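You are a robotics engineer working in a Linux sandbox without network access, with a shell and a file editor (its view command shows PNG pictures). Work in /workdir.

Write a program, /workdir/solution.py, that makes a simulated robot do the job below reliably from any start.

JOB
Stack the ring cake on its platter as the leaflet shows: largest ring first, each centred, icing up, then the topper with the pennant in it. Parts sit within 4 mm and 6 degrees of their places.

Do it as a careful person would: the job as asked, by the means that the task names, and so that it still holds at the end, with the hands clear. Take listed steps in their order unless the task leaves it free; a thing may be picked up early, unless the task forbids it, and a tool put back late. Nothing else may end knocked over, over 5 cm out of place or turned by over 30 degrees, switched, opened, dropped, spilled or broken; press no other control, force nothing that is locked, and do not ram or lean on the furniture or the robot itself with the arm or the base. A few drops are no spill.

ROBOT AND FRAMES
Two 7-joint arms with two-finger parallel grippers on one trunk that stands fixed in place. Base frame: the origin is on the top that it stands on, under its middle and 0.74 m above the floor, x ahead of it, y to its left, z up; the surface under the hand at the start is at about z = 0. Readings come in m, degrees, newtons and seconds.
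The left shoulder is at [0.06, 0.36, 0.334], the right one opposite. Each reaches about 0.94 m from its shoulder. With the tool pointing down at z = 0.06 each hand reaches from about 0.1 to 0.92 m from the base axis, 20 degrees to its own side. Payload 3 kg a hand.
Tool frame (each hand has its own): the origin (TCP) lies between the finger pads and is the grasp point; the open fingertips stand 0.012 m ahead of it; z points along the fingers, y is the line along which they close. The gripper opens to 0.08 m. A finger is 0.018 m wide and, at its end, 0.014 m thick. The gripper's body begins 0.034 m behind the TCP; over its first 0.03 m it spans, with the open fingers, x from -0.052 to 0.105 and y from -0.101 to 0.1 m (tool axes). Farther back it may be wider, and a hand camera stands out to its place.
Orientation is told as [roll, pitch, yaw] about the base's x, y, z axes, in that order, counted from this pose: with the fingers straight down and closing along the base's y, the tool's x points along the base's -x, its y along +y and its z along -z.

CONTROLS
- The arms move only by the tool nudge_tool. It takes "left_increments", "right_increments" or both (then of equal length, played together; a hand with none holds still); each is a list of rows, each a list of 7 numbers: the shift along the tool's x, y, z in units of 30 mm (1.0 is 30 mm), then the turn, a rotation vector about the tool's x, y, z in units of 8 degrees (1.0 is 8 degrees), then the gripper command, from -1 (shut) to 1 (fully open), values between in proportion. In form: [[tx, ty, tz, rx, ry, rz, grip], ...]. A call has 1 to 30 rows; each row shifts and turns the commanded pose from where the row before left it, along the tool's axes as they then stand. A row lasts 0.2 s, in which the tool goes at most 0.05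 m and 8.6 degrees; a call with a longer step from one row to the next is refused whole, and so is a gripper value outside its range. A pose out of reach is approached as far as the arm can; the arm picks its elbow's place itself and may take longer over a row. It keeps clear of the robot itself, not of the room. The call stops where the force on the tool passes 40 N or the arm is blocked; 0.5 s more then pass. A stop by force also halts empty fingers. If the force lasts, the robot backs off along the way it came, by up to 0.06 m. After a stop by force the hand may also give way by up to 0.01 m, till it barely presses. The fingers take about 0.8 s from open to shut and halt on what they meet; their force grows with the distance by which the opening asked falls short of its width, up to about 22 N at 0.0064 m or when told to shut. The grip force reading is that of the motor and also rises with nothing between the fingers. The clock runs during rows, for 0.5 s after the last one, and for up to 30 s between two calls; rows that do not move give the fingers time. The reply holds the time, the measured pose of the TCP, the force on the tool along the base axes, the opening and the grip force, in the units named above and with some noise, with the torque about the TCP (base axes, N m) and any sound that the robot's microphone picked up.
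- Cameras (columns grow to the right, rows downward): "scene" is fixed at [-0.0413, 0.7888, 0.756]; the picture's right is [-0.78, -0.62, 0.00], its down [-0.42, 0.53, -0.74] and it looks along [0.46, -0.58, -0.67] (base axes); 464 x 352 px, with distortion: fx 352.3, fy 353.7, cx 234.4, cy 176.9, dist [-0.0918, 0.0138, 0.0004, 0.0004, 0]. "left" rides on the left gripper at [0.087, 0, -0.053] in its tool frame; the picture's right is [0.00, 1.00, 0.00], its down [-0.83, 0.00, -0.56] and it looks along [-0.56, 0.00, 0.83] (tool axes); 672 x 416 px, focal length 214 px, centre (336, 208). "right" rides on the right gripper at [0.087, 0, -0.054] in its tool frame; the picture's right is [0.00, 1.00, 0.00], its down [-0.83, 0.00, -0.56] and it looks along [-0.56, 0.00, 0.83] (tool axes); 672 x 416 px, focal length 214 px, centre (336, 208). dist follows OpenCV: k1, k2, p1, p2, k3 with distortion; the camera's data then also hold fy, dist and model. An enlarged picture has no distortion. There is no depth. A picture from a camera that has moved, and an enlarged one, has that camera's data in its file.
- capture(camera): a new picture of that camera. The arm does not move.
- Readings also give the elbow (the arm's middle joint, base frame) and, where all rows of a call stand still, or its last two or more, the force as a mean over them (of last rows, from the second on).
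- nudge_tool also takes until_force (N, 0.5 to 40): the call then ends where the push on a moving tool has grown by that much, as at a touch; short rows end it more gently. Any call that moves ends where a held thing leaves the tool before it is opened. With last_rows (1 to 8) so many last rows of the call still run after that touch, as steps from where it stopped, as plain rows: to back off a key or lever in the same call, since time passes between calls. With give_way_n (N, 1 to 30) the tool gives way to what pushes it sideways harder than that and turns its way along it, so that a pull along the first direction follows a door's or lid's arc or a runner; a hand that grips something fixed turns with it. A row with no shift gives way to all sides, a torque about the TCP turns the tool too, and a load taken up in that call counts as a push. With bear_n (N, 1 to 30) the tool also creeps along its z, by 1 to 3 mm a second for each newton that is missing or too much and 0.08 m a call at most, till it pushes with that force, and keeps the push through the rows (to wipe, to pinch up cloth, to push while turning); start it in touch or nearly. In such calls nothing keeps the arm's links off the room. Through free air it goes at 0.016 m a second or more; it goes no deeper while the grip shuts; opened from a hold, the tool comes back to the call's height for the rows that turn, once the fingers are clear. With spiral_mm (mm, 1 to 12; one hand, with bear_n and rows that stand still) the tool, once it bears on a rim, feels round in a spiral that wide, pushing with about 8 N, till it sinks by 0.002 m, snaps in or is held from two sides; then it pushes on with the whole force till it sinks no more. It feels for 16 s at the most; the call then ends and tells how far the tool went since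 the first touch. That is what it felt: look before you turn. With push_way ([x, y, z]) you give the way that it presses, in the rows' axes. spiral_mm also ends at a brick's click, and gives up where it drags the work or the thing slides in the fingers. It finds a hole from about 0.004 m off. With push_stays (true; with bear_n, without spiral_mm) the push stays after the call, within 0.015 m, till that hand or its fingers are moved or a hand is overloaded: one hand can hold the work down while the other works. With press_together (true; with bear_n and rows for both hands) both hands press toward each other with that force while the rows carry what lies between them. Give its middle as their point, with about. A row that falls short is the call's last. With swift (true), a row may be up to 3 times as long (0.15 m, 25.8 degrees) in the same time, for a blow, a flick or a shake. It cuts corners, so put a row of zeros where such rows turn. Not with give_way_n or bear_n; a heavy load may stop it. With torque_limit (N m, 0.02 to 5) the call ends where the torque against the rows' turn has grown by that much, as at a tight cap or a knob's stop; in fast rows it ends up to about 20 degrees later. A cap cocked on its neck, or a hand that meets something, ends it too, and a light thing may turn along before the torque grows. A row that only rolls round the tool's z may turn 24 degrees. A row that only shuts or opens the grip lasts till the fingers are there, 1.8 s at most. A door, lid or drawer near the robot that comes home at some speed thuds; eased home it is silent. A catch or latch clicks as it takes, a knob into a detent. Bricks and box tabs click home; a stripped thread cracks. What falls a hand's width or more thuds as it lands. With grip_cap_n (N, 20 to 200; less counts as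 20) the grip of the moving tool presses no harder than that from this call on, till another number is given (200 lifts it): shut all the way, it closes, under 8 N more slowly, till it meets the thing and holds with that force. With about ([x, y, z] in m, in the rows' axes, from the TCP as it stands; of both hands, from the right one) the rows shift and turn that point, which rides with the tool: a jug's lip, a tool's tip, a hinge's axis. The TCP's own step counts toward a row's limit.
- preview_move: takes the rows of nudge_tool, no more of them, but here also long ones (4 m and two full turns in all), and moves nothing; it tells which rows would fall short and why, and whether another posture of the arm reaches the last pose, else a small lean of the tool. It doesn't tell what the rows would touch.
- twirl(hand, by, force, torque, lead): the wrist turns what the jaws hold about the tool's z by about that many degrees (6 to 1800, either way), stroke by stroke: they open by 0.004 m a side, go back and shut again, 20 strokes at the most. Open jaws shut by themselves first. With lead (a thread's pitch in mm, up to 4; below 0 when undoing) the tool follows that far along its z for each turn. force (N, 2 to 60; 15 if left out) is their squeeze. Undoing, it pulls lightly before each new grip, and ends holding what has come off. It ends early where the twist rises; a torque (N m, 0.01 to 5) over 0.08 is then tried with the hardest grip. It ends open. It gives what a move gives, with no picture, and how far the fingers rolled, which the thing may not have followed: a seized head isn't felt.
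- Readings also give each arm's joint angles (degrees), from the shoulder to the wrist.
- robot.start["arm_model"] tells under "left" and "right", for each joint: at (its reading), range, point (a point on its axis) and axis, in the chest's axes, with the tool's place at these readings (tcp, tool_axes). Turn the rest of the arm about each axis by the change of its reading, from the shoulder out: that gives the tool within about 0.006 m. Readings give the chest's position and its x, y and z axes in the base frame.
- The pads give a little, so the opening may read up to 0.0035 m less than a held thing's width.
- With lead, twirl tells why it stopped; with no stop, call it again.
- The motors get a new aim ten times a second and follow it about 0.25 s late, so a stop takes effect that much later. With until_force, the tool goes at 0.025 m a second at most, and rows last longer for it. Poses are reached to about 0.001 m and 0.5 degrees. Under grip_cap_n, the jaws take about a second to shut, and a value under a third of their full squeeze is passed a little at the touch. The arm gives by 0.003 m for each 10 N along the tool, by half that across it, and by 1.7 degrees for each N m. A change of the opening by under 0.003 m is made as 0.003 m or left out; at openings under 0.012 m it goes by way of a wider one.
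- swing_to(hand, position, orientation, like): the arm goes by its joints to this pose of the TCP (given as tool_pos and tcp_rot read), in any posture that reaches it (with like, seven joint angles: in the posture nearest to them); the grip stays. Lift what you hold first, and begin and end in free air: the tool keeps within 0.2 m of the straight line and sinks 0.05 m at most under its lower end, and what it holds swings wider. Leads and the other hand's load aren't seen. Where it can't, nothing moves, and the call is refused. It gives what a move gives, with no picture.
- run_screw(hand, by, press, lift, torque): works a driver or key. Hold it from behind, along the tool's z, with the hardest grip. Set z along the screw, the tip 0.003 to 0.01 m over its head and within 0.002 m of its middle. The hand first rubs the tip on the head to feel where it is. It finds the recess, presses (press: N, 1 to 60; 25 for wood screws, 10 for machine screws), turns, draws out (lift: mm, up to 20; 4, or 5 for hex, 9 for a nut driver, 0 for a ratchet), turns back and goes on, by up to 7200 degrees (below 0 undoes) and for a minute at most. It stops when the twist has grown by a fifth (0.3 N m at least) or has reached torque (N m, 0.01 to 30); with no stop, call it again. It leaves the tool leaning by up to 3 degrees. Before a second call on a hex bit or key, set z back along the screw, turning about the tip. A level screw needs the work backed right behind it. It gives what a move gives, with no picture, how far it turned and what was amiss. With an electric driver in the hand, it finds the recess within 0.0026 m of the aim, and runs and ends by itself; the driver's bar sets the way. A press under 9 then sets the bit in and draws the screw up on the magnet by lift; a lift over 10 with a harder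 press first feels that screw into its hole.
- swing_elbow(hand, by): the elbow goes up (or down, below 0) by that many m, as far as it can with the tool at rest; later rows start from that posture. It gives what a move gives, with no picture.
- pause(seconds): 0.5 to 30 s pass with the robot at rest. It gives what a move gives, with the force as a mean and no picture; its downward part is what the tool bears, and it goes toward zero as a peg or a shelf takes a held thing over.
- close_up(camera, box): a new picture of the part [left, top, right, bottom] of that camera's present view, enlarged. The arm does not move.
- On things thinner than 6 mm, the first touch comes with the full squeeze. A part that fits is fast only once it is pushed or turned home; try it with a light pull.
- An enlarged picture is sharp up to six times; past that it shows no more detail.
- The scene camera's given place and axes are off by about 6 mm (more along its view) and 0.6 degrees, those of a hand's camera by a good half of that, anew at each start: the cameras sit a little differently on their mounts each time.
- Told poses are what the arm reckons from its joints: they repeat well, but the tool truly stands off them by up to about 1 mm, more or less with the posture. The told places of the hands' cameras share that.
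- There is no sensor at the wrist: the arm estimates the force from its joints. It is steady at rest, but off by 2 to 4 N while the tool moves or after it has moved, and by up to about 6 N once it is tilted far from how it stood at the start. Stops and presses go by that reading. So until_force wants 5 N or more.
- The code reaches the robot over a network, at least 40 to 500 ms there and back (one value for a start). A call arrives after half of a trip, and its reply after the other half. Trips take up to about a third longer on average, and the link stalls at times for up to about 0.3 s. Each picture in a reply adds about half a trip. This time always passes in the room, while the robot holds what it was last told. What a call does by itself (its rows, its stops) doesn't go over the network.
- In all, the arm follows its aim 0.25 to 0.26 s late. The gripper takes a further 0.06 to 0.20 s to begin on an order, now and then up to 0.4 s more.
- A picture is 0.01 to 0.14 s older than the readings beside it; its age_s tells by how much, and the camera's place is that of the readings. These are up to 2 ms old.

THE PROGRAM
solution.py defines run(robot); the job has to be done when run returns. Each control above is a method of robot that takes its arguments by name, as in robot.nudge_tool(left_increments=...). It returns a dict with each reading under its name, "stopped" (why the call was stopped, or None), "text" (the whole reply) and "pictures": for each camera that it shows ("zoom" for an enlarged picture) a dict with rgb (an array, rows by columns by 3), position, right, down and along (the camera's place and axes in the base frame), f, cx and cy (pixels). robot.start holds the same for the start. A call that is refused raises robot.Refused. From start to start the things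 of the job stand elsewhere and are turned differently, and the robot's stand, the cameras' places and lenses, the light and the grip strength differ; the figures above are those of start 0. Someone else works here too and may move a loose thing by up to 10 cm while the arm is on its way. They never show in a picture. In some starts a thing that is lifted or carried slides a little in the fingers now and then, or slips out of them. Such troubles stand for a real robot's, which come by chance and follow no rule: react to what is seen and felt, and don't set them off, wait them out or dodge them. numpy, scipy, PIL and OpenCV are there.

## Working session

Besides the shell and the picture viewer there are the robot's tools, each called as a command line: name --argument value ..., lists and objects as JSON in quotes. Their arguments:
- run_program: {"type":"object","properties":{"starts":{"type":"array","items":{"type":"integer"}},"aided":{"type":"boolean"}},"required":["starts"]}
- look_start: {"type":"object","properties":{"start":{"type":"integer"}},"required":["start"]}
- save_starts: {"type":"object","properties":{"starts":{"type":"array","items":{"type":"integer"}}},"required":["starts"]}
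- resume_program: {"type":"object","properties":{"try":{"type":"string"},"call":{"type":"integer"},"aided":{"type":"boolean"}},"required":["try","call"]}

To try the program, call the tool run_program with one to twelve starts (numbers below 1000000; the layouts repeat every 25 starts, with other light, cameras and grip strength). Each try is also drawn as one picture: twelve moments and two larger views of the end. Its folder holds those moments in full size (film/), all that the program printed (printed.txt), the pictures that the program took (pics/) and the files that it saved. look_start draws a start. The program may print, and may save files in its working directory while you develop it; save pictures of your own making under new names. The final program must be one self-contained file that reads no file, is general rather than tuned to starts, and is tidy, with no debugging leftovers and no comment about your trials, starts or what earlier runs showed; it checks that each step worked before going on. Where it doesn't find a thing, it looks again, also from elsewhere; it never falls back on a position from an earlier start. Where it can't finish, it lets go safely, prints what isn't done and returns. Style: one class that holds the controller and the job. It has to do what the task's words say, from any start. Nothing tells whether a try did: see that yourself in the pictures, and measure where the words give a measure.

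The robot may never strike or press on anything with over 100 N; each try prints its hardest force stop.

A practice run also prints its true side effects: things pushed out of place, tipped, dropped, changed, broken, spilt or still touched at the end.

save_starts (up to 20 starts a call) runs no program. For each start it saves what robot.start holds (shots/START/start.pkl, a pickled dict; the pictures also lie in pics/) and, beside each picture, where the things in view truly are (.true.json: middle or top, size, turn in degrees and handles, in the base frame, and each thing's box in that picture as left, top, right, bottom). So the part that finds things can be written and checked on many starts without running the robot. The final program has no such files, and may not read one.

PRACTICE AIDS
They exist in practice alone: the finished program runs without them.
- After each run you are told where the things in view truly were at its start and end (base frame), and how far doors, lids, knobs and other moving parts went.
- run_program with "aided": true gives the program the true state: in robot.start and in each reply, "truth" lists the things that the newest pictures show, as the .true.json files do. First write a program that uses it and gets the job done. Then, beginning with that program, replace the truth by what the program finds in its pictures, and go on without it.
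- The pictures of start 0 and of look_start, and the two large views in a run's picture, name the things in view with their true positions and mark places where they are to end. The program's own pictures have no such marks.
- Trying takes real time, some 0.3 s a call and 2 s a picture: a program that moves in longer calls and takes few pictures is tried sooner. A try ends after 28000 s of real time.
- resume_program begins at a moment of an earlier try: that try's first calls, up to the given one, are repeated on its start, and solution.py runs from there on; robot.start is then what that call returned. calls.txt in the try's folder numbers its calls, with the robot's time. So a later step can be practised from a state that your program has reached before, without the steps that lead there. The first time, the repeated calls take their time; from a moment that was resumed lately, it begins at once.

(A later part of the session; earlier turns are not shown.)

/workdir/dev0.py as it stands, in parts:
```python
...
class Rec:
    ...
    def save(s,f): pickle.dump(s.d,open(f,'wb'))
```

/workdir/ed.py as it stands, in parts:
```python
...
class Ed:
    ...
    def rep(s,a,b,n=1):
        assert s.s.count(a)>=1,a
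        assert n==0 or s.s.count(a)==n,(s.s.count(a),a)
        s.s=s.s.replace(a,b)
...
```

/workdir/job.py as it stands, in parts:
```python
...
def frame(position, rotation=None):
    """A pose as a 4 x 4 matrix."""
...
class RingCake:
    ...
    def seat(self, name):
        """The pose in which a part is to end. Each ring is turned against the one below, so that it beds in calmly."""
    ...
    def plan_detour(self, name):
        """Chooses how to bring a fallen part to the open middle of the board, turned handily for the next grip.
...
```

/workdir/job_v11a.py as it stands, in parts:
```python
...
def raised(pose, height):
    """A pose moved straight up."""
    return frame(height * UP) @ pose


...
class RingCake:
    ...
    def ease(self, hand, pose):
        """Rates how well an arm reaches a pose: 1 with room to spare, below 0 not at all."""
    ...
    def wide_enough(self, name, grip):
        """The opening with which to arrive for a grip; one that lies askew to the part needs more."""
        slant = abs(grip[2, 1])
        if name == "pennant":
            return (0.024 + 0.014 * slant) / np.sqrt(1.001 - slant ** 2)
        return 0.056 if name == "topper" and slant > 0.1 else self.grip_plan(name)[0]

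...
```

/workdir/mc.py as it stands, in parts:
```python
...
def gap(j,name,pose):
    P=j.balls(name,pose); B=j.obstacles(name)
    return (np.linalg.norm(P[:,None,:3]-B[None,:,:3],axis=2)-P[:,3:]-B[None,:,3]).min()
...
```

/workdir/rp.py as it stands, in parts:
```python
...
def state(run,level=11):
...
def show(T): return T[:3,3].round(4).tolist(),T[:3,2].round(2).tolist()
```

```bash
cd /workdir && cat mc.py; cat t70.py; cat dev3.py; cat dev.py | head -80; nproc; ls runs | tail -20
```

```text
"""which resting poses of a fallen part have a plan"""
from rp import *
import time,sys
def gap(j,name,pose):
    P=j.balls(name,pose); B=j.obstacles(name)
    return (np.linalg.norm(P[:,None,:3]-B[None,:,:3],axis=2)-P[:,3:]-B[None,:,3]).min()
def sample(j,name,rng,box):
    while True:
        xy=rng.uniform(*box)
        if name=='topper': z,tilt=.021,99
        elif name=='pennant': z,tilt=.008,89
        else: z,tilt=.005,0
        R=Rotation.from_euler('zyz',[rng.choice([0,180]) if name=='pennant' else 0,tilt,rng.uniform(0,360)],degrees=True).as_matrix()
        pose=frame([*xy,z],R); d=gap(j,name,pose); P=j.balls(name,pose)
        inside=any((np.abs(P[:,:2]-j.home[k][:2,3]).max(1)<w).any() for k,w in(('topper',.018),('pennant',.0145)))
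        if d>-.001 and not inside and (P[:,0]+P[:,3]).max()<j.board[1,0]+.012 and j.off_centre(pose)>.09: return pose,d
def chain(j,name):
    k=''
    for _ in range(4):
        if j.plan(name): return k+'P'
        if name not in RINGS and j.plan_detour(name): return k+'D'
        s=j.plan_sweep(name)
        if not s: return k+'-'
        k+='s'; j.things[name]=frame(s[2]*(1-.004/np.linalg.norm(s[2])))@j.things[name]
    return k+'-'
if __name__=='__main__':
    run,name,n=sys.argv[1],sys.argv[2],int(sys.argv[3]); name=int(name) if name.isdigit() else name
    j=state(run,RINGS.index(name) if name in RINGS else 11); rng=np.random.default_rng(0); py=j.things['platter'][1,3]
    if name=='pennant': j.things['topper']=j.seat('topper'); j.stack.append('topper')
    box=([.37,py-.14],[.53,py+.12]) if len(sys.argv)<5 else ([.2,py-.25],[.53,py+.25]) if sys.argv[4]=='all' else ([.11,py-.2],[.2,py+.15])
    cnt={}; t0=time.time()
    for i in range(n):
        pose,d=sample(j,name,rng,box); j.things[name]=pose; k=chain(j,name); cnt[k]=cnt.get(k,0)+1
        if '-' in k: print('  ',k,(pose[:2,3]-[0,py]).round(3).tolist(),'head %.0f'%np.degrees(np.arctan2(pose[1,2],pose[0,2])),'gap %.3f'%d,(j.things[name][:2,3]-[0,py]).round(3).tolist(),flush=True)
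    print(name,cnt,time.time()-t0)
from mc import *
j=state('069_start249')
vs=[V(j,n,'left') for n in (475,479,483)]
print(j.spot('topper',vs),show(j.things['topper']))
for f in (j.plan,j.plan_detour,j.plan_sweep):
    t=time.time(); r=f('topper'); print(f.__name__,r and (r[0],show(r[1]),r[1][:3,0].round(2),r[2].round(3)),time.time()-t)
print(chain(j,'topper'))
import sys; sys.path.insert(0,'/workdir')
import dev
from dev import *
Base=dev.Dev
class Sweeper(Base):
    forced=()
    def pick(s,h,name,grip):
        ok=super().pick(h,name,grip)
        if s.count is not None: s.count=int(s.rng.integers(1,5)); s.inject={**s.inject,name:0}
        return ok
    def plan(s,name,detour=False):
        if name not in RINGS and not upright(s.things[name]) and name not in s.forced:
            if detour: s.forced=(*s.forced,name)
            return None
        return super().plan(name,detour)
    def attempt(s,name):
        first=name not in s.forced; super().attempt(name)
def run(robot):
    dev.Dev=Sweeper; dev.run(robot,{'topper':1,'pennant':1})
import sys,pickle,time; sys.path.insert(0,'/workdir')
from job import *
def key(t):
    k=t['name'].split()[-1]
    return k
class Spy:
    """logs every call; keeps the truth"""
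    def __init__(s,robot):
        s.r=robot; s.start=robot.start; s.Refused=robot.Refused; s.log=[]; s.T={}; s.tag=''; s.held=None; s.time=0; s.last=robot.start; s.upd('start',robot.start,{})
    def upd(s,m,r,kw):
        if 'time' in r: s.time=r['time']; s.last=r
        for t in r.get('truth',[]):
            k=key(t)
            if k=='ring': k=int(round(max(t['size'])*100)*10)
            if k in s.T and k!=s.held and k not in('t-shirt',) and np.linalg.norm(np.subtract(t['centre'],s.T[k]['centre']))>.0025: print('   MOVED',k,s.T[k]['centre'],t['centre'],'tilt',t.get('tilt'),m,s.time,'L',s.last['left_tool_pos'],'R',s.last['right_tool_pos'])
            s.T[k]=t
        if r.get('stopped') or r.get('heard') or 'out of reach' in r.get('text',''): print('   !',s.time,m,str(r.get('stopped'))[:110],r.get('heard'),[l[:200] for l in r.get('text','').split('\n') if 'out of reach' in l][:1] or '')
        s.log.append(dict(m=m,hand=kw.get('camera'),tag=s.tag,r={k:v for k,v in r.items() if k not in('text','truth','pictures')},pictures=r.get('pictures'),T=dict(s.T),held=s.held,last={k:v for k,v in s.last.items() if k.startswith(('left','right','time'))}))
    def __getattr__(s,m):
        f=getattr(s.r,m)
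        def call(**kw):
            try: r=f(**kw)
            except s.Refused as e: print('   REFUSED',m,kw if m=='swing_to' else '',e); raise
            s.upd(m,r,kw); return r
        return call

def true(T,k):
    t=T[k]; c=np.array(t['centre'],float); f,tp=t['foot_top_z']
    if k in RINGS: c[2]-=.0066
    elif k=='platter': c[2]=tp
    elif k=='topper': c[2]=tp-.031
    else: c+=[0,.0185,0]; c[2]=f
    return frame(c)
mm=lambda v:','.join('%.1f'%x for x in np.asarray(v)*1000)
brief=lambda t:t and '%s tilt %s yaw %s'%(t['centre'],t['tilt'],t['yaw'])
class Dev(RingCake):
    """the real program, with a log of what it believes against the truth"""
    inject={}; at=None; count=None; rng=None; lifted=False
    def err(s,k,pose):
        if k not in s.robot.T: return '?'
        if s.robot.T[k]['tilt']>8 or pose[2,2]<.99: return 'FALLEN mid %s tilt %.0f head %.0f | %s'%(place_points(pose,np.array({'topper':[0,0,.0105],'pennant':[0,-.0185,.0425]}.get(k,[0,0,.0065]))).round(3).tolist(),np.degrees(np.arccos(min(1,pose[2,2]))),np.degrees(np.arctan2(pose[1,2],pose[0,2])),brief(s.robot.T[k]))
        return mm((pose-true(s.robot.T,k))[:3,3])
    def look(s,hand,point=None,zoom=1.0):
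        s.robot.tag=' '.join([sys._getframe(2 if sys._getframe(1).f_code.co_name in('<listcomp>','look_down') else 1).f_code.co_name,str(getattr(s,'now',''))]); v=super().look(hand,point,zoom); s.robot.log[-1]['state']=dict(things=dict(s.things),stack=list(s.stack),held=dict(s.held),mount=dict(s.mount),board=s.board,fixtures=s.fixtures,opening=dict(s.opening),working=set(s.working)); s.robot.tag=''; return v
    def nudge(s,h,rows,**o):
        if s.count is not None and s.held[h] and 'until_force' not in o:
            if s.count<len(rows):
                rows=[list(r) for r in rows[:s.count+1]]+[[0.]*7]; s.count=None; g=rows[0][6]
                for r in rows[-2:]: r[6]=min(1,g+.5)
                super().nudge(h,rows); print('   INJECT',s.held[h][0],s.readings[h+'_tool_pos'],'call',len(s.robot.log)-1); super().nudge(h,[[0.]*6+[g]]*2); return 'the held thing left the tool'
            s.count-=len(rows)
        return super().nudge(h,rows,**o)
    def pick(s,h,name,grip):
        s.count=None; ok=super().pick(h,name,grip)
        if ok and s.inject.get(name,0)>s.rng.random(): s.count=int(s.rng.integers(0,17)) if s.at is None else s.at; s.inject={**s.inject,name:s.inject[name]/4}
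        return ok
    def fit(s,*a,**k):
        r=super().fit(*a,**k); s.share=r[1]; s.best=max(getattr(s,'best',0),min(r[1].values())); return r
    def survey(s):
        ok=super().survey(); print('survey',ok,s.board.round(3).tolist(),s.robot.time,' '.join('%s:%s'%(k,s.err(k,p)) for k,p in s.things.items())); return ok
    def enlarge(s,view,name):
        v,p=super().enlarge(view,name); w=s.sample(v,place_points(p,circle(mid_radius(name)+.0048,.0115,720))[None])@WARM; print('   ZOOM',name,'%.2f'%s.share[name],s.err(name,p),'icing %.2f'%np.mean(w<.7*np.nanmedian(w))); return v,p
    def hole_is_clear(s,view,name,pose):
        radii = np.r_[mid_radius(name), (name / 2000 - RING_WALL) * np.linspace(0.3, 0.85, 8)]; g=np.exp(s.sample(view,np.stack([place_points(pose, circle(radius, RING_HEIGHT / 2, 90)) for radius in radii])))@WARM
        ok=super().hole_is_clear(view,name,pose); print('   HOLE',name,'%.2f'%(np.nanpercentile(g[1:],92)/np.nanmedian(g[0])),'' if ok else 'FAIL'); return ok
    def browning(s,name,upper):
        r=super().browning(name,upper); s.sp=getattr(s,'sp',[])[-1:]+[r]; return r
    def find_turn(s,name):
        super().find_turn(name); yaw=lambda k:np.degrees(np.arctan2(s.things[k][1,0],s.things[k][0,0])); T=s.robot.T
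        if any(x is None for x in s.sp): print('   TURN',name,'FAIL',[x is None for x in s.sp]); return
        m=180*np.fft.irfft(np.sum(s.sp[1]*s.sp[0].conj(),0),360); i=m.argmax(); far=np.abs((np.arange(360)-i+180)%360-180)>15; mir=180*np.fft.irfft(np.sum(s.sp[1]*s.sp[0],0),360)
        print('   TURN',name,'%.2f/%.2f mirror %.2f'%(m[i],m[far].max(),mir.max()),'rel %.0f'%(yaw(name)-yaw(name+10)),'true',T[name]['yaw']-T[name+10]['yaw'],'err %.0f'%((yaw(name)-yaw(name+10)-T[name]['yaw']+T[name+10]['yaw']+180)%360-180))
    def plan_detour(s,name): return s.plan(name,True)
    def plan(s,name,detour=False):
        s.now=name; r=super().plan_detour(name) if detour else super().plan(name)
        f=lambda T:(T[:3,3].round(3).tolist(),round(np.degrees(np.arctan2(-T[0,1],T[1,1]))),round(np.degrees(np.arccos(min(1,-T[2,2])))))
        print('DETOUR' if detour else 'PLAN',name,r and (r[0],f(s.things[name]@r[1]),f(r[2])),s.robot.time,len(s.robot.log)-1); return r
    def see(s,view,name,*a):
        s.best=0; ok=super().see(view,name,*a); print('   see',name,'%.2f'%s.best,s.err(name,s.things[name]),'' if ok else 'FAIL'); return ok
    def spot(s,name,views,ways=None):
2
069_start248
069_start249
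069_start250
069_start251
069_start252
069_start253
069_start254
069_start255
069_start256
069_start257
070_start249
071_start249
072_start246
072_start249
072_start250
072_start251
072_start253
072_start254
072_start256
072_start257
```

```bash
cd /workdir && grep -n "" runs/072_start246/out.txt | tail -70 | cut -c1-220; echo ------; grep -n "" runs/072_start249/out.txt | tail -50 | cut -c1-220
```

```text
255:   ! 910.9 nudge_tool stopped in row 7 (right hand): the force on the tool changed by as much as was asked; the commanded pose now l None 
256:   SHORT 3.1 [-2.2, -1.8, 1.5]
257:   MOVED pennant [0.437, 0.234, 0.007] [0.444, 0.241, 0.007] tilt 89 nudge_tool 913.6 L [0.19, 0.7102, 0.3543] R [0.4085, 0.1912, 0.0207]
258:   SPOT pennant True 1.00 FALLEN mid [0.444, 0.241, 0.007] tilt 91 head -151 | [0.444, 0.241, 0.007] tilt 89 yaw 119.0 576
259:   SPOT pennant True 0.99 FALLEN mid [0.445, 0.241, 0.008] tilt 90 head -151 | [0.444, 0.241, 0.007] tilt 89 yaw 119.0 584
260:   check pennant FAIL 190.4,-3.4,-164.5 true 144.0,9.5,-25.0 89 938.9
261:   see platter 0.76 0.5,-0.6,0.0 
262:   see topper 0.71 0.1,-1.0,1.0 
263:   check topper  -0.5,-0.9,0.0 true 0.0,0.0,142.0 0 953.7
264:PLAN pennant None 953.7 588
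265:DETOUR pennant None 953.7 588
266:SWEEP pennant ('right', [0.403, 0.204, 0.02], [0.028, 0.01, 0.0], [-0.09, 0.26, -0.96]) 588
267:   ! 987.0 nudge_tool stopped in row 6 (right hand): the force on the tool changed by as much as was asked; the commanded pose now l None 
268:   SHORT 3.2 [-0.6, 0.2, -0.1]
269:   MOVED pennant [0.444, 0.241, 0.007] [0.467, 0.252, 0.007] tilt 89 nudge_tool 990.4 L [0.19, 0.7096, 0.3537] R [0.4317, 0.2127, 0.0217]
270:   SPOT pennant True 0.94 FALLEN mid [0.468, 0.252, 0.009] tilt 90 head -148 | [0.467, 0.252, 0.007] tilt 89 yaw 123.0 604
271:   SPOT pennant True 0.96 FALLEN mid [0.468, 0.252, 0.007] tilt 89 head -148 | [0.467, 0.252, 0.007] tilt 89 yaw 123.0 612
272:   check pennant FAIL 213.7,9.8,-165.8 true 167.0,20.5,-25.0 89 1016.0
273:   see platter 0.76 0.6,-0.3,0.0 
274:   see topper 0.70 0.5,-0.7,1.0 
275:   check topper  -0.3,-0.9,0.0 true 0.0,0.0,142.0 0 1031.0
276:PLAN pennant None 1031.0 616
277:DETOUR pennant None 1031.0 616
278:SWEEP pennant ('right', [0.428, 0.215, 0.02], [0.014, 0.005, 0.0], [-0.09, 0.26, -0.96]) 616
279:   ! 1063.6 nudge_tool stopped in row 6 (right hand): the force on the tool changed by as much as was asked; the commanded pose now l None 
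280:   SHORT 3.5 [-1.2, -1.2, 1.6]
281:   MOVED pennant [0.467, 0.252, 0.007] [0.477, 0.257, 0.007] tilt 89 nudge_tool 1066.2 L [0.1901, 0.7101, 0.3542] R [0.4423, 0.2189, 0.0217]
282:   SPOT pennant True 0.91 FALLEN mid [0.478, 0.257, 0.01] tilt 88 head -145 | [0.477, 0.257, 0.007] tilt 89 yaw 126.0 632
283:   SPOT pennant True 0.94 FALLEN mid [0.477, 0.257, 0.007] tilt 90 head -145 | [0.477, 0.257, 0.007] tilt 89 yaw 126.0 640
284:   check pennant FAIL 222.2,16.9,-165.2 true 177.0,25.5,-25.0 89 1091.7
285:   see platter 0.73 0.6,-0.6,0.0 
286:   see topper 0.70 0.4,-1.1,1.0 
287:   check topper  -0.3,-1.0,0.0 true 0.0,0.0,142.0 0 1105.2
288:PLAN pennant None 1105.2 644
289:DETOUR pennant None 1105.2 644
290:SWEEP pennant ('right', [0.434, 0.229, 0.022], [0.015, 0.003, 0.0], [0.21, 0.32, -0.92]) 644
291:   ! 1134.1 nudge_tool stopped in row 7 (right hand): the force on the tool changed by as much as was asked; the commanded pose now l None 
292:   SHORT 3.1 [0.6, -0.3, -0.1]
293:   SPOT pennant True 0.91 FALLEN mid [0.48, 0.257, 0.015] tilt 86 head -145 | [0.477, 0.256, 0.007] tilt 89 yaw 126.0 660
294:   SPOT pennant True 0.93 FALLEN mid [0.478, 0.256, 0.007] tilt 90 head -145 | [0.477, 0.256, 0.007] tilt 89 yaw 126.0 668
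295:   check pennant FAIL 223.1,16.4,-164.8 true 177.0,24.5,-25.0 89 1163.6
296:   see platter 0.72 0.5,-0.6,0.0 
297:   see topper 0.80 -0.2,-0.6,1.0 
298:   check topper  -0.9,-0.6,0.0 true 0.0,0.0,142.0 0 1179.1
299:PLAN pennant None 1179.1 672
300:DETOUR pennant None 1179.1 672
301:SWEEP pennant ('right', [0.435, 0.229, 0.022], [0.015, 0.003, 0.0], [0.21, 0.32, -0.92]) 672
302:   ! 1212.5 nudge_tool stopped in row 8 (right hand): the force on the tool changed by as much as was asked; the commanded pose now l None 
303:   SHORT 3.1 [0.8, -1.4, 0.5]
304:   SPOT pennant True 0.92 FALLEN mid [0.478, 0.256, 0.008] tilt 90 head -145 | [0.477, 0.256, 0.007] tilt 89 yaw 127.0 688
305:   SPOT pennant True 0.95 FALLEN mid [0.478, 0.256, 0.007] tilt 91 head -145 | [0.477, 0.256, 0.007] tilt 89 yaw 127.0 696
306:   check pennant FAIL 223.5,16.2,-164.2 true 177.0,24.5,-25.0 89 1243.8
307:   see platter 0.74 0.6,-0.5,0.0 
308:   see topper 0.61 0.6,-0.7,1.0 
309:   check topper  -0.1,-0.8,0.0 true 0.0,0.0,142.0 0 1258.1
310:PLAN pennant None 1258.1 700
311:DETOUR pennant None 1258.1 700
312:SWEEP pennant ('right', [0.438, 0.215, 0.022], [0.014, 0.005, 0.0], [0.15, 0.35, -0.92]) 700
313:   ! 1291.2 nudge_tool stopped in row 7 (right hand): the force on the tool changed by as much as was asked; the commanded pose now l None 
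314:   SHORT 3.0 [0.9, -1.0, 0.3]
315:   MOVED pennant [0.477, 0.256, 0.007] [0.481, 0.26, 0.007] tilt 89 nudge_tool 1293.7 L [0.1902, 0.7102, 0.3541] R [0.447, 0.2183, 0.0242]
316:   ! 1293.7 nudge_tool stopped in row 4 (right hand): the force on the tool changed by as much as was asked; the commanded pose now l None 
317:   SPOT pennant True 0.83 FALLEN mid [0.488, 0.262, 0.034] tilt 75 head -142 | [0.481, 0.26, 0.007] tilt 89 yaw 128.0 716
318:   SPOT pennant True 0.81 FALLEN mid [0.483, 0.26, 0.008] tilt 88 head -142 | [0.481, 0.26, 0.007] tilt 89 yaw 128.0 724
319:   check pennant FAIL 227.3,22.4,-165.7 true 181.0,28.5,-25.0 89 1320.8
320:   see platter 0.75 0.5,-0.6,0.0 
321:   see topper 0.76 -0.1,-0.9,1.0 
322:   check topper  -0.8,-0.8,0.0 true 0.0,0.0,142.0 0 1334.7
323:Not in place: pennant
324:END 150:-1,0 140:-1,0 130:0,0 120:0,-1 110:0,-1 100:0,-1 90:-1,0 80:0,0 70:0,0 60:0,0 50:0,0 topper:0,0 pennant:181,29/89 1343.2
------
269:   SHORT 3.5 [-1.6, 0.7, 2.5]
270:   grip 0.0 0.0045 26.7 z 0.0219 
271:   ! 1030.5 nudge_tool stopped in row 3 (right hand): the held thing left the tool; the commanded pose is now the measured one None 
272:   LOST pennant [0.3625, -0.0045, 0.0804] 1040.2
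273:   SPOT pennant True 0.99 FALLEN mid [0.36, 0.014, 0.006] tilt 93 head -4 | [0.36, 0.014, 0.007] tilt 89 yaw 85.0 648
274:   SPOT pennant True 0.98 FALLEN mid [0.36, 0.014, 0.008] tilt 90 head -5 | [0.36, 0.014, 0.007] tilt 89 yaw 85.0 656
275:   check pennant FAIL 16.4,-251.7,-164.3 true 60.0,-217.5,-25.0 89 1057.1
276:   see platter 1.00 0.1,0.3,0.0 
277:   see topper 1.00 0.3,0.2,1.0 
278:   check topper  -0.2,1.0,0.0 true 0.0,1.0,142.0 0 1072.0
279:PLAN pennant ('right', ([0.363, -0.004, 0.021], -5, 15), ([0.306, 0.241, 0.22], 120, 75)) 1072.0 660
280:   see pennant 1.00 FALLEN mid [0.36, 0.014, 0.008] tilt 90 head -5 | [0.36, 0.014, 0.007] tilt 89 yaw 85.0 
281:   see pennant 1.00 FALLEN mid [0.361, 0.014, 0.008] tilt 90 head -5 | [0.36, 0.014, 0.007] tilt 89 yaw 85.0 
282:   ! 1084.6 nudge_tool stopped in row 19 (right hand): the force on the tool changed by as much as was asked; the commanded pose now  None 
283:   SHORT 3.9 [1.0, 1.0, 0.2]
284:   grip 0.0 0.0045 27.2 z 0.0223 
285:   ! 1088.1 nudge_tool stopped in row 3 (right hand): the held thing left the tool; the commanded pose is now the measured one None 
286:   LOST pennant [0.3634, -0.0046, 0.0804] 1098.1
287:   SPOT pennant True 1.00 FALLEN mid [0.362, 0.015, 0.007] tilt 91 head -5 | [0.362, 0.015, 0.007] tilt 89 yaw 85.0 683
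288:   SPOT pennant True 0.99 FALLEN mid [0.362, 0.014, 0.008] tilt 90 head -5 | [0.362, 0.015, 0.007] tilt 89 yaw 85.0 691
289:   check pennant FAIL 18.0,-251.9,-163.3 true 62.0,-216.5,-25.0 89 1114.7
290:   see platter 1.00 0.1,0.2,0.0 
291:   see topper 1.00 0.4,0.2,1.0 
292:   check topper  -0.1,1.0,0.0 true 0.0,1.0,142.0 0 1129.3
293:PLAN pennant ('right', ([0.365, -0.004, 0.022], -5, 16), ([0.306, 0.241, 0.22], 120, 75)) 1129.3 695
294:   see pennant 1.00 FALLEN mid [0.362, 0.015, 0.008] tilt 91 head -4 | [0.362, 0.015, 0.007] tilt 89 yaw 85.0 
295:   see pennant 1.00 FALLEN mid [0.362, 0.015, 0.009] tilt 90 head -5 | [0.362, 0.015, 0.007] tilt 89 yaw 85.0 
296:   ! 1142.2 nudge_tool stopped in row 21 (right hand): the force on the tool changed by as much as was asked; the commanded pose now  None 
297:   SHORT 2.7 [1.1, -1.6, 2.9]
298:   grip 0.0 0.0045 26.9 z 0.0215 
299:   ! 1147.5 nudge_tool stopped in row 3 (right hand): the held thing left the tool; the commanded pose is now the measured one None 
300:   LOST pennant [0.3654, -0.0027, 0.1914] 1160.9
301:   SPOT pennant True 0.95 FALLEN mid [0.349, -0.021, 0.005] tilt 93 head -25 | [0.348, -0.021, 0.007] tilt 89 yaw -115.0 722
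302:   SPOT pennant True 0.98 FALLEN mid [0.348, -0.021, 0.008] tilt 89 head -25 | [0.348, -0.021, 0.007] tilt 89 yaw -115.0 730
303:   check pennant FAIL 17.0,-237.1,-163.9 true 48.0,-252.5,-25.0 89 1178.0
304:   see platter 1.00 0.1,0.3,0.0 
305:   see topper 0.99 0.3,0.3,1.0 
306:   check topper  -0.1,1.1,0.0 true 0.0,1.0,142.0 0 1191.2
307:PLAN pennant ('right', ([0.36, -0.006, 0.021], -25, 15), ([0.306, 0.241, 0.22], 120, 75)) 1191.2 734
308:   see pennant 1.00 FALLEN mid [0.348, -0.021, 0.008] tilt 90 head -25 | [0.348, -0.021, 0.007] tilt 89 yaw -115.0 
309:   see pennant 1.00 FALLEN mid [0.348, -0.021, 0.008] tilt 90 head -25 | [0.348, -0.021, 0.007] tilt 89 yaw -115.0 
310:   ! 1203.9 nudge_tool stopped in row 19 (right hand): the force on the tool changed by as much as was asked; the commanded pose now  None 
311:   SHORT 4.0 [1.1, -2.3, 1.4]
312:   grip 0.0 0.0042 26.6 z 0.0205 
313:   sight 0.86 ('1.5,-2.6,40.1', [-0.8, 1.3], '0.5,0.4,0.1', 'yaw 30', 29.0, 2)
314:   sight 0.93 ('-0.2,-0.2,2.6', [0.0, 0.6], '0.8,0.3,-0.0', 'yaw 30', 29.0, 0)
315:   sight 0.82 ('-0.5,-0.7,-26.2', [1.8, 0.8], '0.4,0.8,0.3', 'yaw 27', 29.0, 2)
316:   check pennant  -0.4,-0.6,-0.2 true 18.0,29.5,148.0 2 1234.6
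317:The cake is stacked, with topper and pennant.
318:END 150:1,0 140:0,0 130:0,0 120:0,1 110:-1,0 100:0,0 90:0,0 80:0,1 70:-1,0 60:0,0 50:0,1 topper:0,1 pennant:18,30 1250.5
```

```bash
cd /workdir && ls runs/072_start249 | head; sed -n 255,272p runs/072_start249/out.txt | cut -c1-250; awk '$1>=636 && $1<=646' runs/072_start249/calls.txt | cut -c1-300; sed -n 80,140p dev.py
```

```text
calls.txt
film
film.png
log.pkl
out.txt
pics
printed.txt
solution.py
   SHORT 2.0 [-1.5, 0.5, 1.1]
   grip 0.0 0.0046 27.0 z 0.0182 
   SPOT pennant True 1.00 FALLEN mid [0.36, 0.015, 0.006] tilt 92 head -4 | [0.359, 0.014, 0.007] tilt 89 yaw 85.0 607
   SPOT pennant True 0.99 FALLEN mid [0.359, 0.014, 0.008] tilt 90 head -5 | [0.359, 0.014, 0.007] tilt 89 yaw 85.0 615
   check pennant FAIL 16.1,-251.7,-163.7 true 59.0,-217.5,-25.0 89 978.8
   REFUSED swing_to {'hand': 'right', 'position': [0.25448087249033263, 0.2052384167507518, 0.32], 'orientation': [0.0, 20.000000000000004, -135.0], 'like': [74.34315700343983, 0.0, 0.0, 120.0, 0.0, 60.0, -152.3281954599712]} it found no way there; n
   ! 993.2 nudge_tool None None ['right hand out of reach, approached as far as the arm can: row 8 (row 8: the arm would meet the other arm; short by 0.006 m and 1.0 degrees)']
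   see platter 0.98 -0.7,0.0,0.0 
   see topper 1.00 -0.6,0.0,1.0 
   check topper  -0.2,1.0,0.0 true 0.0,1.0,142.0 0 1007.7
PLAN pennant ('right', ([0.362, -0.004, 0.021], -5, 15), ([0.305, 0.241, 0.22], 120, 75)) 1007.7 623
   see pennant 1.00 FALLEN mid [0.359, 0.014, 0.008] tilt 90 head -5 | [0.359, 0.014, 0.007] tilt 89 yaw 85.0 
   see pennant 1.00 FALLEN mid [0.359, 0.014, 0.008] tilt 90 head -5 | [0.359, 0.014, 0.007] tilt 89 yaw 85.0 
   ! 1027.1 nudge_tool stopped in row 19 (right hand): the force on the tool changed by as much as was asked; the commanded pose now  None 
   SHORT 3.5 [-1.6, 0.7, 2.5]
   grip 0.0 0.0045 26.7 z 0.0219 
   ! 1030.5 nudge_tool stopped in row 3 (right hand): the held thing left the tool; the commanded pose is now the measured one None 
   LOST pennant [0.3625, -0.0045, 0.0804] 1040.2
636 1030.5 s nudge_tool
637 1031.7 s pause
638 1032.8 s pause
639 1034.0 s pause
640 1035.2 s pause
641 1036.3 s pause
642 1037.5 s pause
643 1038.8 s nudge_tool
644 1040.2 s nudge_tool
645 1041.9 s nudge_tool
646 1043.0 s swing_to
    def spot(s,name,views,ways=None):
        s.best=0; ok=super().spot(name,views,ways)
        if len(views)<4 or not ok: print('   SPOT',name,ok,'%.2f'%s.best,s.err(name,s.things[name]) if ok else brief(s.robot.T.get(name)),len(s.robot.log)-1)
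        return ok
    def take_hold(s,h,name):
        s.robot.held=name; ok=super().take_hold(h,name); print('   grip',round(s.opening[h],4),s.readings[h+'_gripper_width'],s.readings[h+'_gripper_force'],'z',s.readings[h+'_tool_pos'][2],'' if ok else 'FAIL'); return ok
    def let_go(s,h,name):
        s.count=None; super().let_go(h,name); s.robot.held=None
    def lower(s,h,path,step=.002):
        r=super().lower(h,path,step)
        if r>.0005: print('   SHORT',mm([r]),s.readings[h+'_wrist_force'])
        return r
    def see_held(s,h):
        s.best=0; name,old=s.held[h]; r=super().see_held(h)
        print('   held',name,'%.2f'%s.best,'UNSEEN %s'%brief(s.robot.T.get(name)) if r is None else 'd %s err %s tilt %.1f/%s'%(mm(s.tool(h)[:3,:3]@(r-old)[:3,3]),s.err(name,s.tool(h)@r),np.degrees(np.arccos(min(1,(s.tool(h)@r)[2,2]))),s.robot.T[name]['tilt']),s.readings[h+'_gripper_width'],s.readings[h+'_gripper_force']); return r
    def check_hold(s,h):
        name=s.held[h][0]; ok=super().check_hold(h)
        if not ok: print('   LOST',name,s.readings[h+'_tool_pos'],s.robot.time)
        return ok
    def sight_pennant(s,h,g):
        s.best=0; r=super().sight_pennant(h,g); print('   sight %.2f'%s.best,'FAIL' if r is None else (mm(r[:3,3]-place_points(s.things['topper'],.031*UP)),np.degrees(r[:2,2]).round(1).tolist(),s.err('topper',s.things['topper']),'yaw %.0f'%(np.degrees(np.arctan2(r[1,0],r[0,0]))-90),s.robot.T['pennant']['yaw'],s.robot.T['pennant']['tilt'])); return r
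    def plan_sweep(s,name):
        r=super().plan_sweep(name); print('SWEEP',name,r and (r[0],r[1][:3,3].round(3).tolist(),r[2].round(3).tolist(),r[1][:3,2].round(2).tolist()),len(s.robot.log)-1); return r
    skip=()
    def attempt(s,name):
        if name not in s.skip: super().attempt(name)
    def check(s,name):
        if name in s.skip: s.skip.remove(name); return True
        ok=super().check(name); T=s.robot.T; print('   check',name,'' if ok else 'FAIL',name in s.things and mm((s.things[name]-s.seat(name))[:3,3]),'true',mm((true(T,name)-true(T,'platter'))[:3,3]),T[name]['tilt'],s.robot.time); return ok
def resumed(spy,cases):
    import os,crop; here=os.getcwd(); os.chdir('/workdir')
    for run,i,name in cases:
        if abs(crop.LOG(run)[i]['last']['time']-spy.start['time'])<2: break
    else: print('NO CASE',spy.start['time'])
    L,j0,v=crop.restore(run,i); os.chdir(here); j=Dev.__new__(Dev); j.__dict__.update(j0.__dict__); j.robot=spy; spy.T={**L[i]['T'],**spy.T}
    j.readings={**L[i]['last'],**spy.start}; spy.last=j.readings; j.aim={h:j.tool(h) for h in HANDS}; j.hand=v.hand; j.working=set(HANDS); j.skip=list(PARTS[:PARTS.index(name)])
    j.home=dict(next(e for e in L if 'state' in e and e['tag'].startswith('pick'))['state']['things']); j.survey=lambda:(j.check(name),True)[1]; return j
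def run(robot,inject={},cases=None):
    sys.stdout=open('out.txt','w',buffering=1); spy=Spy(robot); j=resumed(spy,cases) if cases else Dev(spy); j.inject=inject; j.rng=np.random.default_rng(1 if cases else int(np.asarray(robot.start['pictures']['scene']['rgb']).sum()))
    try: j.run()
    except Exception:
        import traceback; traceback.print_exc(file=sys.stdout)
    finally:
        try: spy.capture(camera='scene')
        except Exception: pass
        print('END',' '.join('%s:%s'%(k,','.join('%.0f'%x for x in (true(spy.T,k)-true(spy.T,'platter'))[:2,3]*1000)+('/%d'%spy.T[k]['tilt'] if spy.T[k]['tilt']>2 else '')) for k in PARTS if k in spy.T),spy.time)
        pickle.dump(spy.log,open('log.pkl','wb'))
```

```bash
cd /workdir && for r in 246 251; do echo == $r; grep -n -E "survey|INJECT|SWEEP|DETOUR|PLAN (pennant|topper)|MOVED|END" runs/072_start$r/out.txt | cut -c1-230; done; cat rp.py
```

```text
== 246
1:survey True [[0.196, -0.294], [0.522, 0.582]] 53.0 150:-0.9,-1.0,-0.4 140:-0.5,-1.1,-0.4 130:0.5,-0.5,-0.4 120:-0.5,-0.8,-0.4 110:0.5,-0.0,-0.4 100:-0.6,-0.6,-0.4 90:-0.9,-0.6,-0.4 80:-0.2,-1.1,-0.4 70:0.4,-0.6,-0.4 60:0.8,-0.4,
174:PLAN topper ('right', ([0.485, 0.274, 0.038], 30, 0), ([0.3, 0.25, 0.188], 30, 0)) 514.3 380
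180:   INJECT topper [0.405, 0.2635, 0.1488] call 392
190:PLAN topper ('right', ([0.405, 0.264, 0.038], -30, 18), ([0.301, 0.25, 0.188], 20, 18)) 559.6 416
202:PLAN pennant ('right', ([0.484, 0.208, 0.075], 90, 0), ([0.299, 0.25, 0.244], 90, 0)) 595.9 439
207:   INJECT pennant [0.4314, 0.2205, 0.1858] call 450
215:SWEEP pennant ('right', [0.335, 0.148, 0.019], [0.065, 0.038, 0.0], [-0.14, 0.24, -0.96]) 480
218:   MOVED pennant [0.376, 0.194, 0.024] [0.434, 0.236, 0.007] tilt 89 nudge_tool 698.4 L [0.1896, 0.71, 0.3539] R [0.3999, 0.1846, 0.0206]
225:PLAN pennant None 736.9 508
226:DETOUR pennant None 736.9 508
227:SWEEP pennant ('right', [0.393, 0.186, 0.022], [0.039, 0.023, 0.0], [0.11, 0.37, -0.92]) 508
230:   MOVED pennant [0.434, 0.236, 0.007] [0.438, 0.235, 0.007] tilt 89 nudge_tool 772.9 L [0.1899, 0.7101, 0.3544] R [0.4038, 0.1916, 0.0237]
238:PLAN pennant None 813.5 536
239:DETOUR pennant None 813.5 536
240:SWEEP pennant ('left', [0.455, 0.25, 0.022], [-0.0, -0.075, 0.0], [-0.26, -0.28, -0.92]) 536
243:   MOVED pennant [0.438, 0.235, 0.007] [0.438, 0.232, 0.014] tilt 89 nudge_tool 842.8 L [0.4559, 0.2272, 0.0251] R [0.1901, -0.7099, 0.354]
245:   MOVED pennant [0.438, 0.232, 0.014] [0.437, 0.234, 0.007] tilt 89 nudge_tool 844.0 L [0.4552, 0.2276, 0.074] R [0.1902, -0.7098, 0.354]
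252:PLAN pennant None 877.6 560
253:DETOUR pennant None 877.6 560
254:SWEEP pennant ('right', [0.395, 0.185, 0.019], [0.013, 0.008, 0.0], [-0.14, 0.24, -0.96]) 560
257:   MOVED pennant [0.437, 0.234, 0.007] [0.444, 0.241, 0.007] tilt 89 nudge_tool 913.6 L [0.19, 0.7102, 0.3543] R [0.4085, 0.1912, 0.0207]
264:PLAN pennant None 953.7 588
265:DETOUR pennant None 953.7 588
266:SWEEP pennant ('right', [0.403, 0.204, 0.02], [0.028, 0.01, 0.0], [-0.09, 0.26, -0.96]) 588
269:   MOVED pennant [0.444, 0.241, 0.007] [0.467, 0.252, 0.007] tilt 89 nudge_tool 990.4 L [0.19, 0.7096, 0.3537] R [0.4317, 0.2127, 0.0217]
276:PLAN pennant None 1031.0 616
277:DETOUR pennant None 1031.0 616
278:SWEEP pennant ('right', [0.428, 0.215, 0.02], [0.014, 0.005, 0.0], [-0.09, 0.26, -0.96]) 616
281:   MOVED pennant [0.467, 0.252, 0.007] [0.477, 0.257, 0.007] tilt 89 nudge_tool 1066.2 L [0.1901, 0.7101, 0.3542] R [0.4423, 0.2189, 0.0217]
288:PLAN pennant None 1105.2 644
289:DETOUR pennant None 1105.2 644
290:SWEEP pennant ('right', [0.434, 0.229, 0.022], [0.015, 0.003, 0.0], [0.21, 0.32, -0.92]) 644
299:PLAN pennant None 1179.1 672
300:DETOUR pennant None 1179.1 672
301:SWEEP pennant ('right', [0.435, 0.229, 0.022], [0.015, 0.003, 0.0], [0.21, 0.32, -0.92]) 672
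310:PLAN pennant None 1258.1 700
311:DETOUR pennant None 1258.1 700
312:SWEEP pennant ('right', [0.438, 0.215, 0.022], [0.014, 0.005, 0.0], [0.15, 0.35, -0.92]) 700
315:   MOVED pennant [0.477, 0.256, 0.007] [0.481, 0.26, 0.007] tilt 89 nudge_tool 1293.7 L [0.1902, 0.7102, 0.3541] R [0.447, 0.2183, 0.0242]
324:END 150:-1,0 140:-1,0 130:0,0 120:0,-1 110:0,-1 100:0,-1 90:-1,0 80:0,0 70:0,0 60:0,0 50:0,0 topper:0,0 pennant:181,29/89 1343.2
== 251
1:survey True [[0.198, -0.294], [0.522, 0.584]] 54.8 150:0.8,-0.2,-0.4 140:0.6,0.2,-0.4 130:0.4,0.7,-0.4 120:0.3,0.2,-0.4 110:0.2,0.5,-0.4 100:0.6,-0.2,-0.4 90:0.6,-0.2,-0.4 80:0.5,0.4,-0.4 70:0.6,0.4,-0.4 60:0.3,0.8,-0.4 50:0.8,-
175:PLAN topper ('right', ([0.486, 0.275, 0.038], 30, 0), ([0.301, 0.25, 0.188], 30, 0)) 533.7 381
180:   INJECT topper [0.406, 0.2641, 0.1489] call 393
191:SWEEP topper ('left', [0.448, 0.273, 0.019], [0.013, 0.074, 0.0], [-0.27, 0.05, -0.96]) 425
194:   MOVED topper [0.472, 0.314, 0.02] [0.481, 0.327, 0.02] tilt 99 nudge_tool 625.2 L [0.4523, 0.2959, 0.0212] R [0.19, -0.7095, 0.3535]
204:PLAN topper None 649.8 450
205:DETOUR topper ('left', ([0.481, 0.328, 0.025], -53, 12), ([0.36, -0.005, 0.025], -175, 12)) 649.8 450
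221:PLAN topper ('right', ([0.358, 0.007, 0.024], 91, 27), ([0.303, 0.245, 0.19], 120, 75)) 708.5 483
233:PLAN pennant ('right', ([0.485, 0.209, 0.075], 90, 0), ([0.3, 0.25, 0.244], 90, 0)) 758.2 511
238:   INJECT pennant [0.4051, 0.227, 0.1861] call 524
246:SWEEP pennant ('right', [0.324, 0.146, 0.019], [0.07, 0.026, 0.0], [-0.09, 0.26, -0.96]) 554
249:   MOVED pennant [0.367, 0.189, 0.025] [0.429, 0.221, 0.007] tilt 89 nudge_tool 870.4 L [0.1903, 0.7101, 0.3542] R [0.3932, 0.1714, 0.0207]
256:PLAN pennant None 913.8 582
257:DETOUR pennant None 913.8 582
258:SWEEP pennant ('right', [0.424, 0.241, 0.022], [-0.013, -0.074, 0.0], [-0.21, 0.32, -0.92]) 582
261:   MOVED pennant [0.429, 0.221, 0.007] [0.425, 0.211, 0.007] tilt 89 nudge_tool 952.7 L [0.1902, 0.7099, 0.3543] R [0.4193, 0.2075, 0.0248]
269:PLAN pennant None 993.0 610
270:DETOUR pennant ('right', ([0.437, 0.195, 0.02], 158, 6), ([0.36, -0.005, 0.02], 25, 6)) 993.0 610
280:PLAN pennant ('right', ([0.38, 0.004, 0.022], 26, 15), ([0.306, 0.24, 0.22], 120, 75)) 1062.3 643
291:END 150:0,-1 140:0,-1 130:-1,0 120:0,0 110:-1,0 100:0,0 90:0,0 80:1,0 70:0,0 60:0,1 50:0,0 topper:0,0 pennant:17,30/3 1120.4
"""offline state from the pictures of an unaided try"""
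import sys,os,json,pickle,importlib,numpy as np
from PIL import Image
import job
from job import *
def pic(run,n):
    d='runs/%s/pics/'%run; f=[x for x in os.listdir(d) if x.startswith('%03d_'%n) and x.endswith('.png')][0] if isinstance(n,int) else n+'.png'
    p=json.load(open(d+f[:-4]+'.json')); p['rgb']=np.array(Image.open(d+f).convert('RGB')); return p
def eye(p): return frame(p['position'],Rotation.from_matrix(np.c_[p['right'],p['down'],p['along']]).as_matrix())
class Kin:
    class Refused(Exception): pass
    def __init__(s,run):
        s.run=run; k=int(run.split('start')[1]); s.start=pickle.load(open(f'shots/{k%25}/start.pkl','rb')); s.r={k:v for k,v in s.start.items() if k!='pictures'}
        s.names=sorted(f[:-4] for f in os.listdir('runs/%s/pics'%run) if f.endswith('.png'))[3:]; s.k=0
    def pose(s,h): return frame(s.r[h+'_tool_pos'],Rotation.from_euler('xyz',s.r[h+'_tcp_rot'],degrees=True).as_matrix()@FINGERS_DOWN)
    def put(s,h,P): s.r.update({h+'_tool_pos':P[:3,3].tolist(),h+'_tcp_rot':Rotation.from_matrix(P[:3,:3]@FINGERS_DOWN).as_euler('xyz',degrees=True).tolist(),'stopped':None})
    def nudge_tool(s,**kw):
        h='left' if 'left_increments' in kw else 'right'; P=s.pose(h)
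        for r in kw[h+'_increments']: P=P@frame(np.array(r[:3])*.03,turn(np.radians(r[3:6])*8))
        s.put(h,P); s.r[h+'_gripper_width']=(r[6]+1)*.04; return dict(s.r)
    def swing_to(s,hand,position,orientation,like):
        s.r.update({hand+'_tool_pos':position,hand+'_tcp_rot':orientation,'stopped':None}); return dict(s.r)
    def capture(s,camera):
        s.k+=1; return {'pictures':{camera:pic(s.run,s.names[s.k-1])}}
def state(run,level=11):
    f='/tmp/st_%s.pkl'%run; r=Kin(run); j=RingCake(r)
    j.rel={h:np.linalg.inv(j.camera[h].tool)@j.camera[h].eye for h in HANDS}
    keys=('board','mount','cast','things','home','fixtures','camera')
    if os.path.exists(f) and not os.environ.get('FRESH'):
        j.__dict__.update(pickle.load(open(f,'rb'))); j.find_area() if hasattr(j,'find_area') else setattr(j,'area',np.all(np.abs(j.ground(0)[..., :2] - j.board.mean(0)) < np.ptp(j.board, axis=0) / 2 + 0.02, axis=2))
    else:
        assert j.survey(); pickle.dump({k:getattr(j,k) for k in keys},open(f,'wb'))
    for n in RINGS[:level]: j.things[n]=j.seat(n); j.stack.append(n)
    return j
def V(j,n,hand,opening=.08):
    p=pic(j.robot.run,n); j.robot.put(hand,eye(p)@np.linalg.inv(j.rel[hand])); j.robot.r[hand+'_gripper_width']=opening; j.readings=dict(j.robot.r); j.aim[hand]=j.tool(hand); return j.view(hand,p)
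def show(T): return T[:3,3].round(4).tolist(),T[:3,2].round(2).tolist()
```

```bash
cd /workdir && cat > t71.py <<'EOF'
from mc import *
import job
j=state('069_start246'); j.things['topper']=j.seat('topper'); j.stack.append('topper')
print(j.things['platter'][:3,3], j.home['topper'][:3,3], j.home['pennant'][:3,3], j.board)
def pen(mid,head,roll):
    R=Rotation.from_euler('zyz',[roll,89,head],degrees=True).as_matrix(); P=frame([0,0,0],R); P[:3,3]=np.array([*mid,.008])-R@[0,-.0185,.0425]; return P
for mid,head in (((.434,.236),-150),((.444,.241),-151),((.467,.252),-148),((.477,.257),-145),((.429,.221),-160)):
    for roll in (0,180):
        P=pen(mid,head,roll); j.things['pennant']=P; t=time.time(); r=j.plan_detour('pennant')
        print(mid,head,roll,'gap %.3f'%gap(j,'pennant',P),r and (r[0],show(P@r[1])),'%.1f'%(time.time()-t))
EOF
python t71.py
```

```text
[0.29923233 0.24968925 0.025     ] [0.48529424 0.27404629 0.018     ] [0.48400977 0.20804535 0.004     ] [[ 0.198 -0.294]
 [ 0.522  0.582]]
(0.434, 0.236) -150 0 gap 0.007 None 0.3
(0.434, 0.236) -150 180 gap 0.002 None 0.2
(0.444, 0.241) -151 0 gap 0.006 None 0.4
(0.444, 0.241) -151 180 gap -0.003 None 0.2
(0.467, 0.252) -148 0 gap -0.002 None 0.8
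(0.467, 0.252) -148 180 gap -0.003 None 0.4
(0.477, 0.257) -145 0 gap -0.002 None 1.0
(0.477, 0.257) -145 180 gap -0.003 None 0.5
(0.429, 0.221) -160 0 gap -0.002 ('left', ([0.4501, 0.2088, 0.0186], [-0.1, -0.02, -0.99])) 0.3
(0.429, 0.221) -160 180 gap -0.001 None 0.2
```

```bash
cd /workdir && cat ed.py && cat > e1.py <<'EOF'
from ed import Ed
e=Ed()
e.rep("""heights, back, period, pitches = (0.044, 0.028, 0.012), 0.01, 180, (0, -6, 6)""",
"""heights, back, period, pitches = (0.042, 0.028, 0.012), 0.01, 180, (0, -6, 6, -15, 15, -24, 24)""")
e.rep("""            ease = min(self.ease(hand, grasp), self.ease(hand, raised(grasp, 0.05)))
            if ease <= 0 or self.wide_enough(name, grip) > 0.08:
                continue
""","""            ease = min(self.ease(hand, grasp), self.ease(hand, raised(grasp, 0.05)))
            askew = 0 if inverted else (yaw / period + 0.5) % 1 - 0.5
            if ease <= 0 or self.wide_enough(name, grip) > 0.08 or (name == "pennant" and abs(askew * pitch) > 3):
                continue
""")
e.rep("""            askew = 0 if inverted else (yaw / period + 0.5) % 1 - 0.5
            squared""","""            squared""")
e.save() if hasattr(e,'save') else None
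EOF
python e1.py; diff job.py job_v11a.py; python t71.py
```

```text
import re
class Ed:
    def __init__(s,f='job.py'): s.f=f; s.s=open(f).read()
    def rep(s,a,b,n=1):
        assert s.s.count(a)>=1,a
        assert n==0 or s.s.count(a)==n,(s.s.count(a),a)
        s.s=s.s.replace(a,b)
    def method(s,name,new):
        m=re.search(r'^    def %s\(.*?(?=^    def |^    # ---|^\ndef run)'%name,s.s,re.S|re.M); assert m,name
        s.s=s.s[:m.start()]+(new.strip('\n')+'\n\n' if new else '')+s.s[m.end():]
    def __enter__(s): return s
    def __exit__(s,t,*a):
        if t is None: open(s.f,'w').write(s.s)
[0.29923233 0.24968925 0.025     ] [0.48529424 0.27404629 0.018     ] [0.48400977 0.20804535 0.004     ] [[ 0.198 -0.294]
 [ 0.522  0.582]]
(0.434, 0.236) -150 0 gap 0.007 None 0.3
(0.434, 0.236) -150 180 gap 0.002 None 0.2
(0.444, 0.241) -151 0 gap 0.006 None 0.4
(0.444, 0.241) -151 180 gap -0.003 None 0.2
(0.467, 0.252) -148 0 gap -0.002 None 0.8
(0.467, 0.252) -148 180 gap -0.003 None 0.5
(0.477, 0.257) -145 0 gap -0.002 None 1.0
(0.477, 0.257) -145 180 gap -0.003 None 0.5
(0.429, 0.221) -160 0 gap -0.002 ('left', ([0.4501, 0.2088, 0.0186], [-0.1, -0.02, -0.99])) 0.3
(0.429, 0.221) -160 180 gap -0.001 None 0.2
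```

```bash
cd /workdir && sed -i 's/^e=Ed()$/with Ed() as e:\n pass/; s/^e.save.*$/open("job.py","w").write(e.s)/' e1.py && python e1.py; diff job.py job_v11a.py; python t71.py
```

```text
947c947
<             heights, back, period, pitches = (0.042, 0.028, 0.012), 0.01, 180, (0, -6, 6, -15, 15, -24, 24)
---
>             heights, back, period, pitches = (0.044, 0.028, 0.012), 0.01, 180, (0, -6, 6)
954,955c954
<             askew = 0 if inverted else (yaw / period + 0.5) % 1 - 0.5
<             if ease <= 0 or self.wide_enough(name, grip) > 0.08 or (name == "pennant" and abs(askew * pitch) > 3):
---
>             if ease <= 0 or self.wide_enough(name, grip) > 0.08:
958a958
>             askew = 0 if inverted else (yaw / period + 0.5) % 1 - 0.5
[0.29923233 0.24968925 0.025     ] [0.48529424 0.27404629 0.018     ] [0.48400977 0.20804535 0.004     ] [[ 0.198 -0.294]
 [ 0.522  0.582]]
(0.434, 0.236) -150 0 gap 0.007 ('left', ([0.4468, 0.2208, 0.0199], [-0.25, -0.04, -0.97])) 1.1
(0.434, 0.236) -150 180 gap 0.002 ('left', ([0.4276, 0.2543, 0.0199], [-0.2, -0.17, -0.97])) 0.8
(0.444, 0.241) -151 0 gap 0.006 None 1.1
(0.444, 0.241) -151 180 gap -0.003 ('left', ([0.4376, 0.2598, 0.0199], [-0.17, -0.2, -0.97])) 0.8
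(0.467, 0.252) -148 0 gap -0.002 None 1.4
(0.467, 0.252) -148 180 gap -0.003 None 1.0
(0.477, 0.257) -145 0 gap -0.002 None 1.6
(0.477, 0.257) -145 180 gap -0.003 None 1.0
(0.429, 0.221) -160 0 gap -0.002 ('left', ([0.4382, 0.2058, 0.0199], [-0.2, -0.17, -0.97])) 1.3
(0.429, 0.221) -160 180 gap -0.001 ('left', ([0.4274, 0.2421, 0.0205], [-0.31, -0.26, -0.91])) 0.9
```

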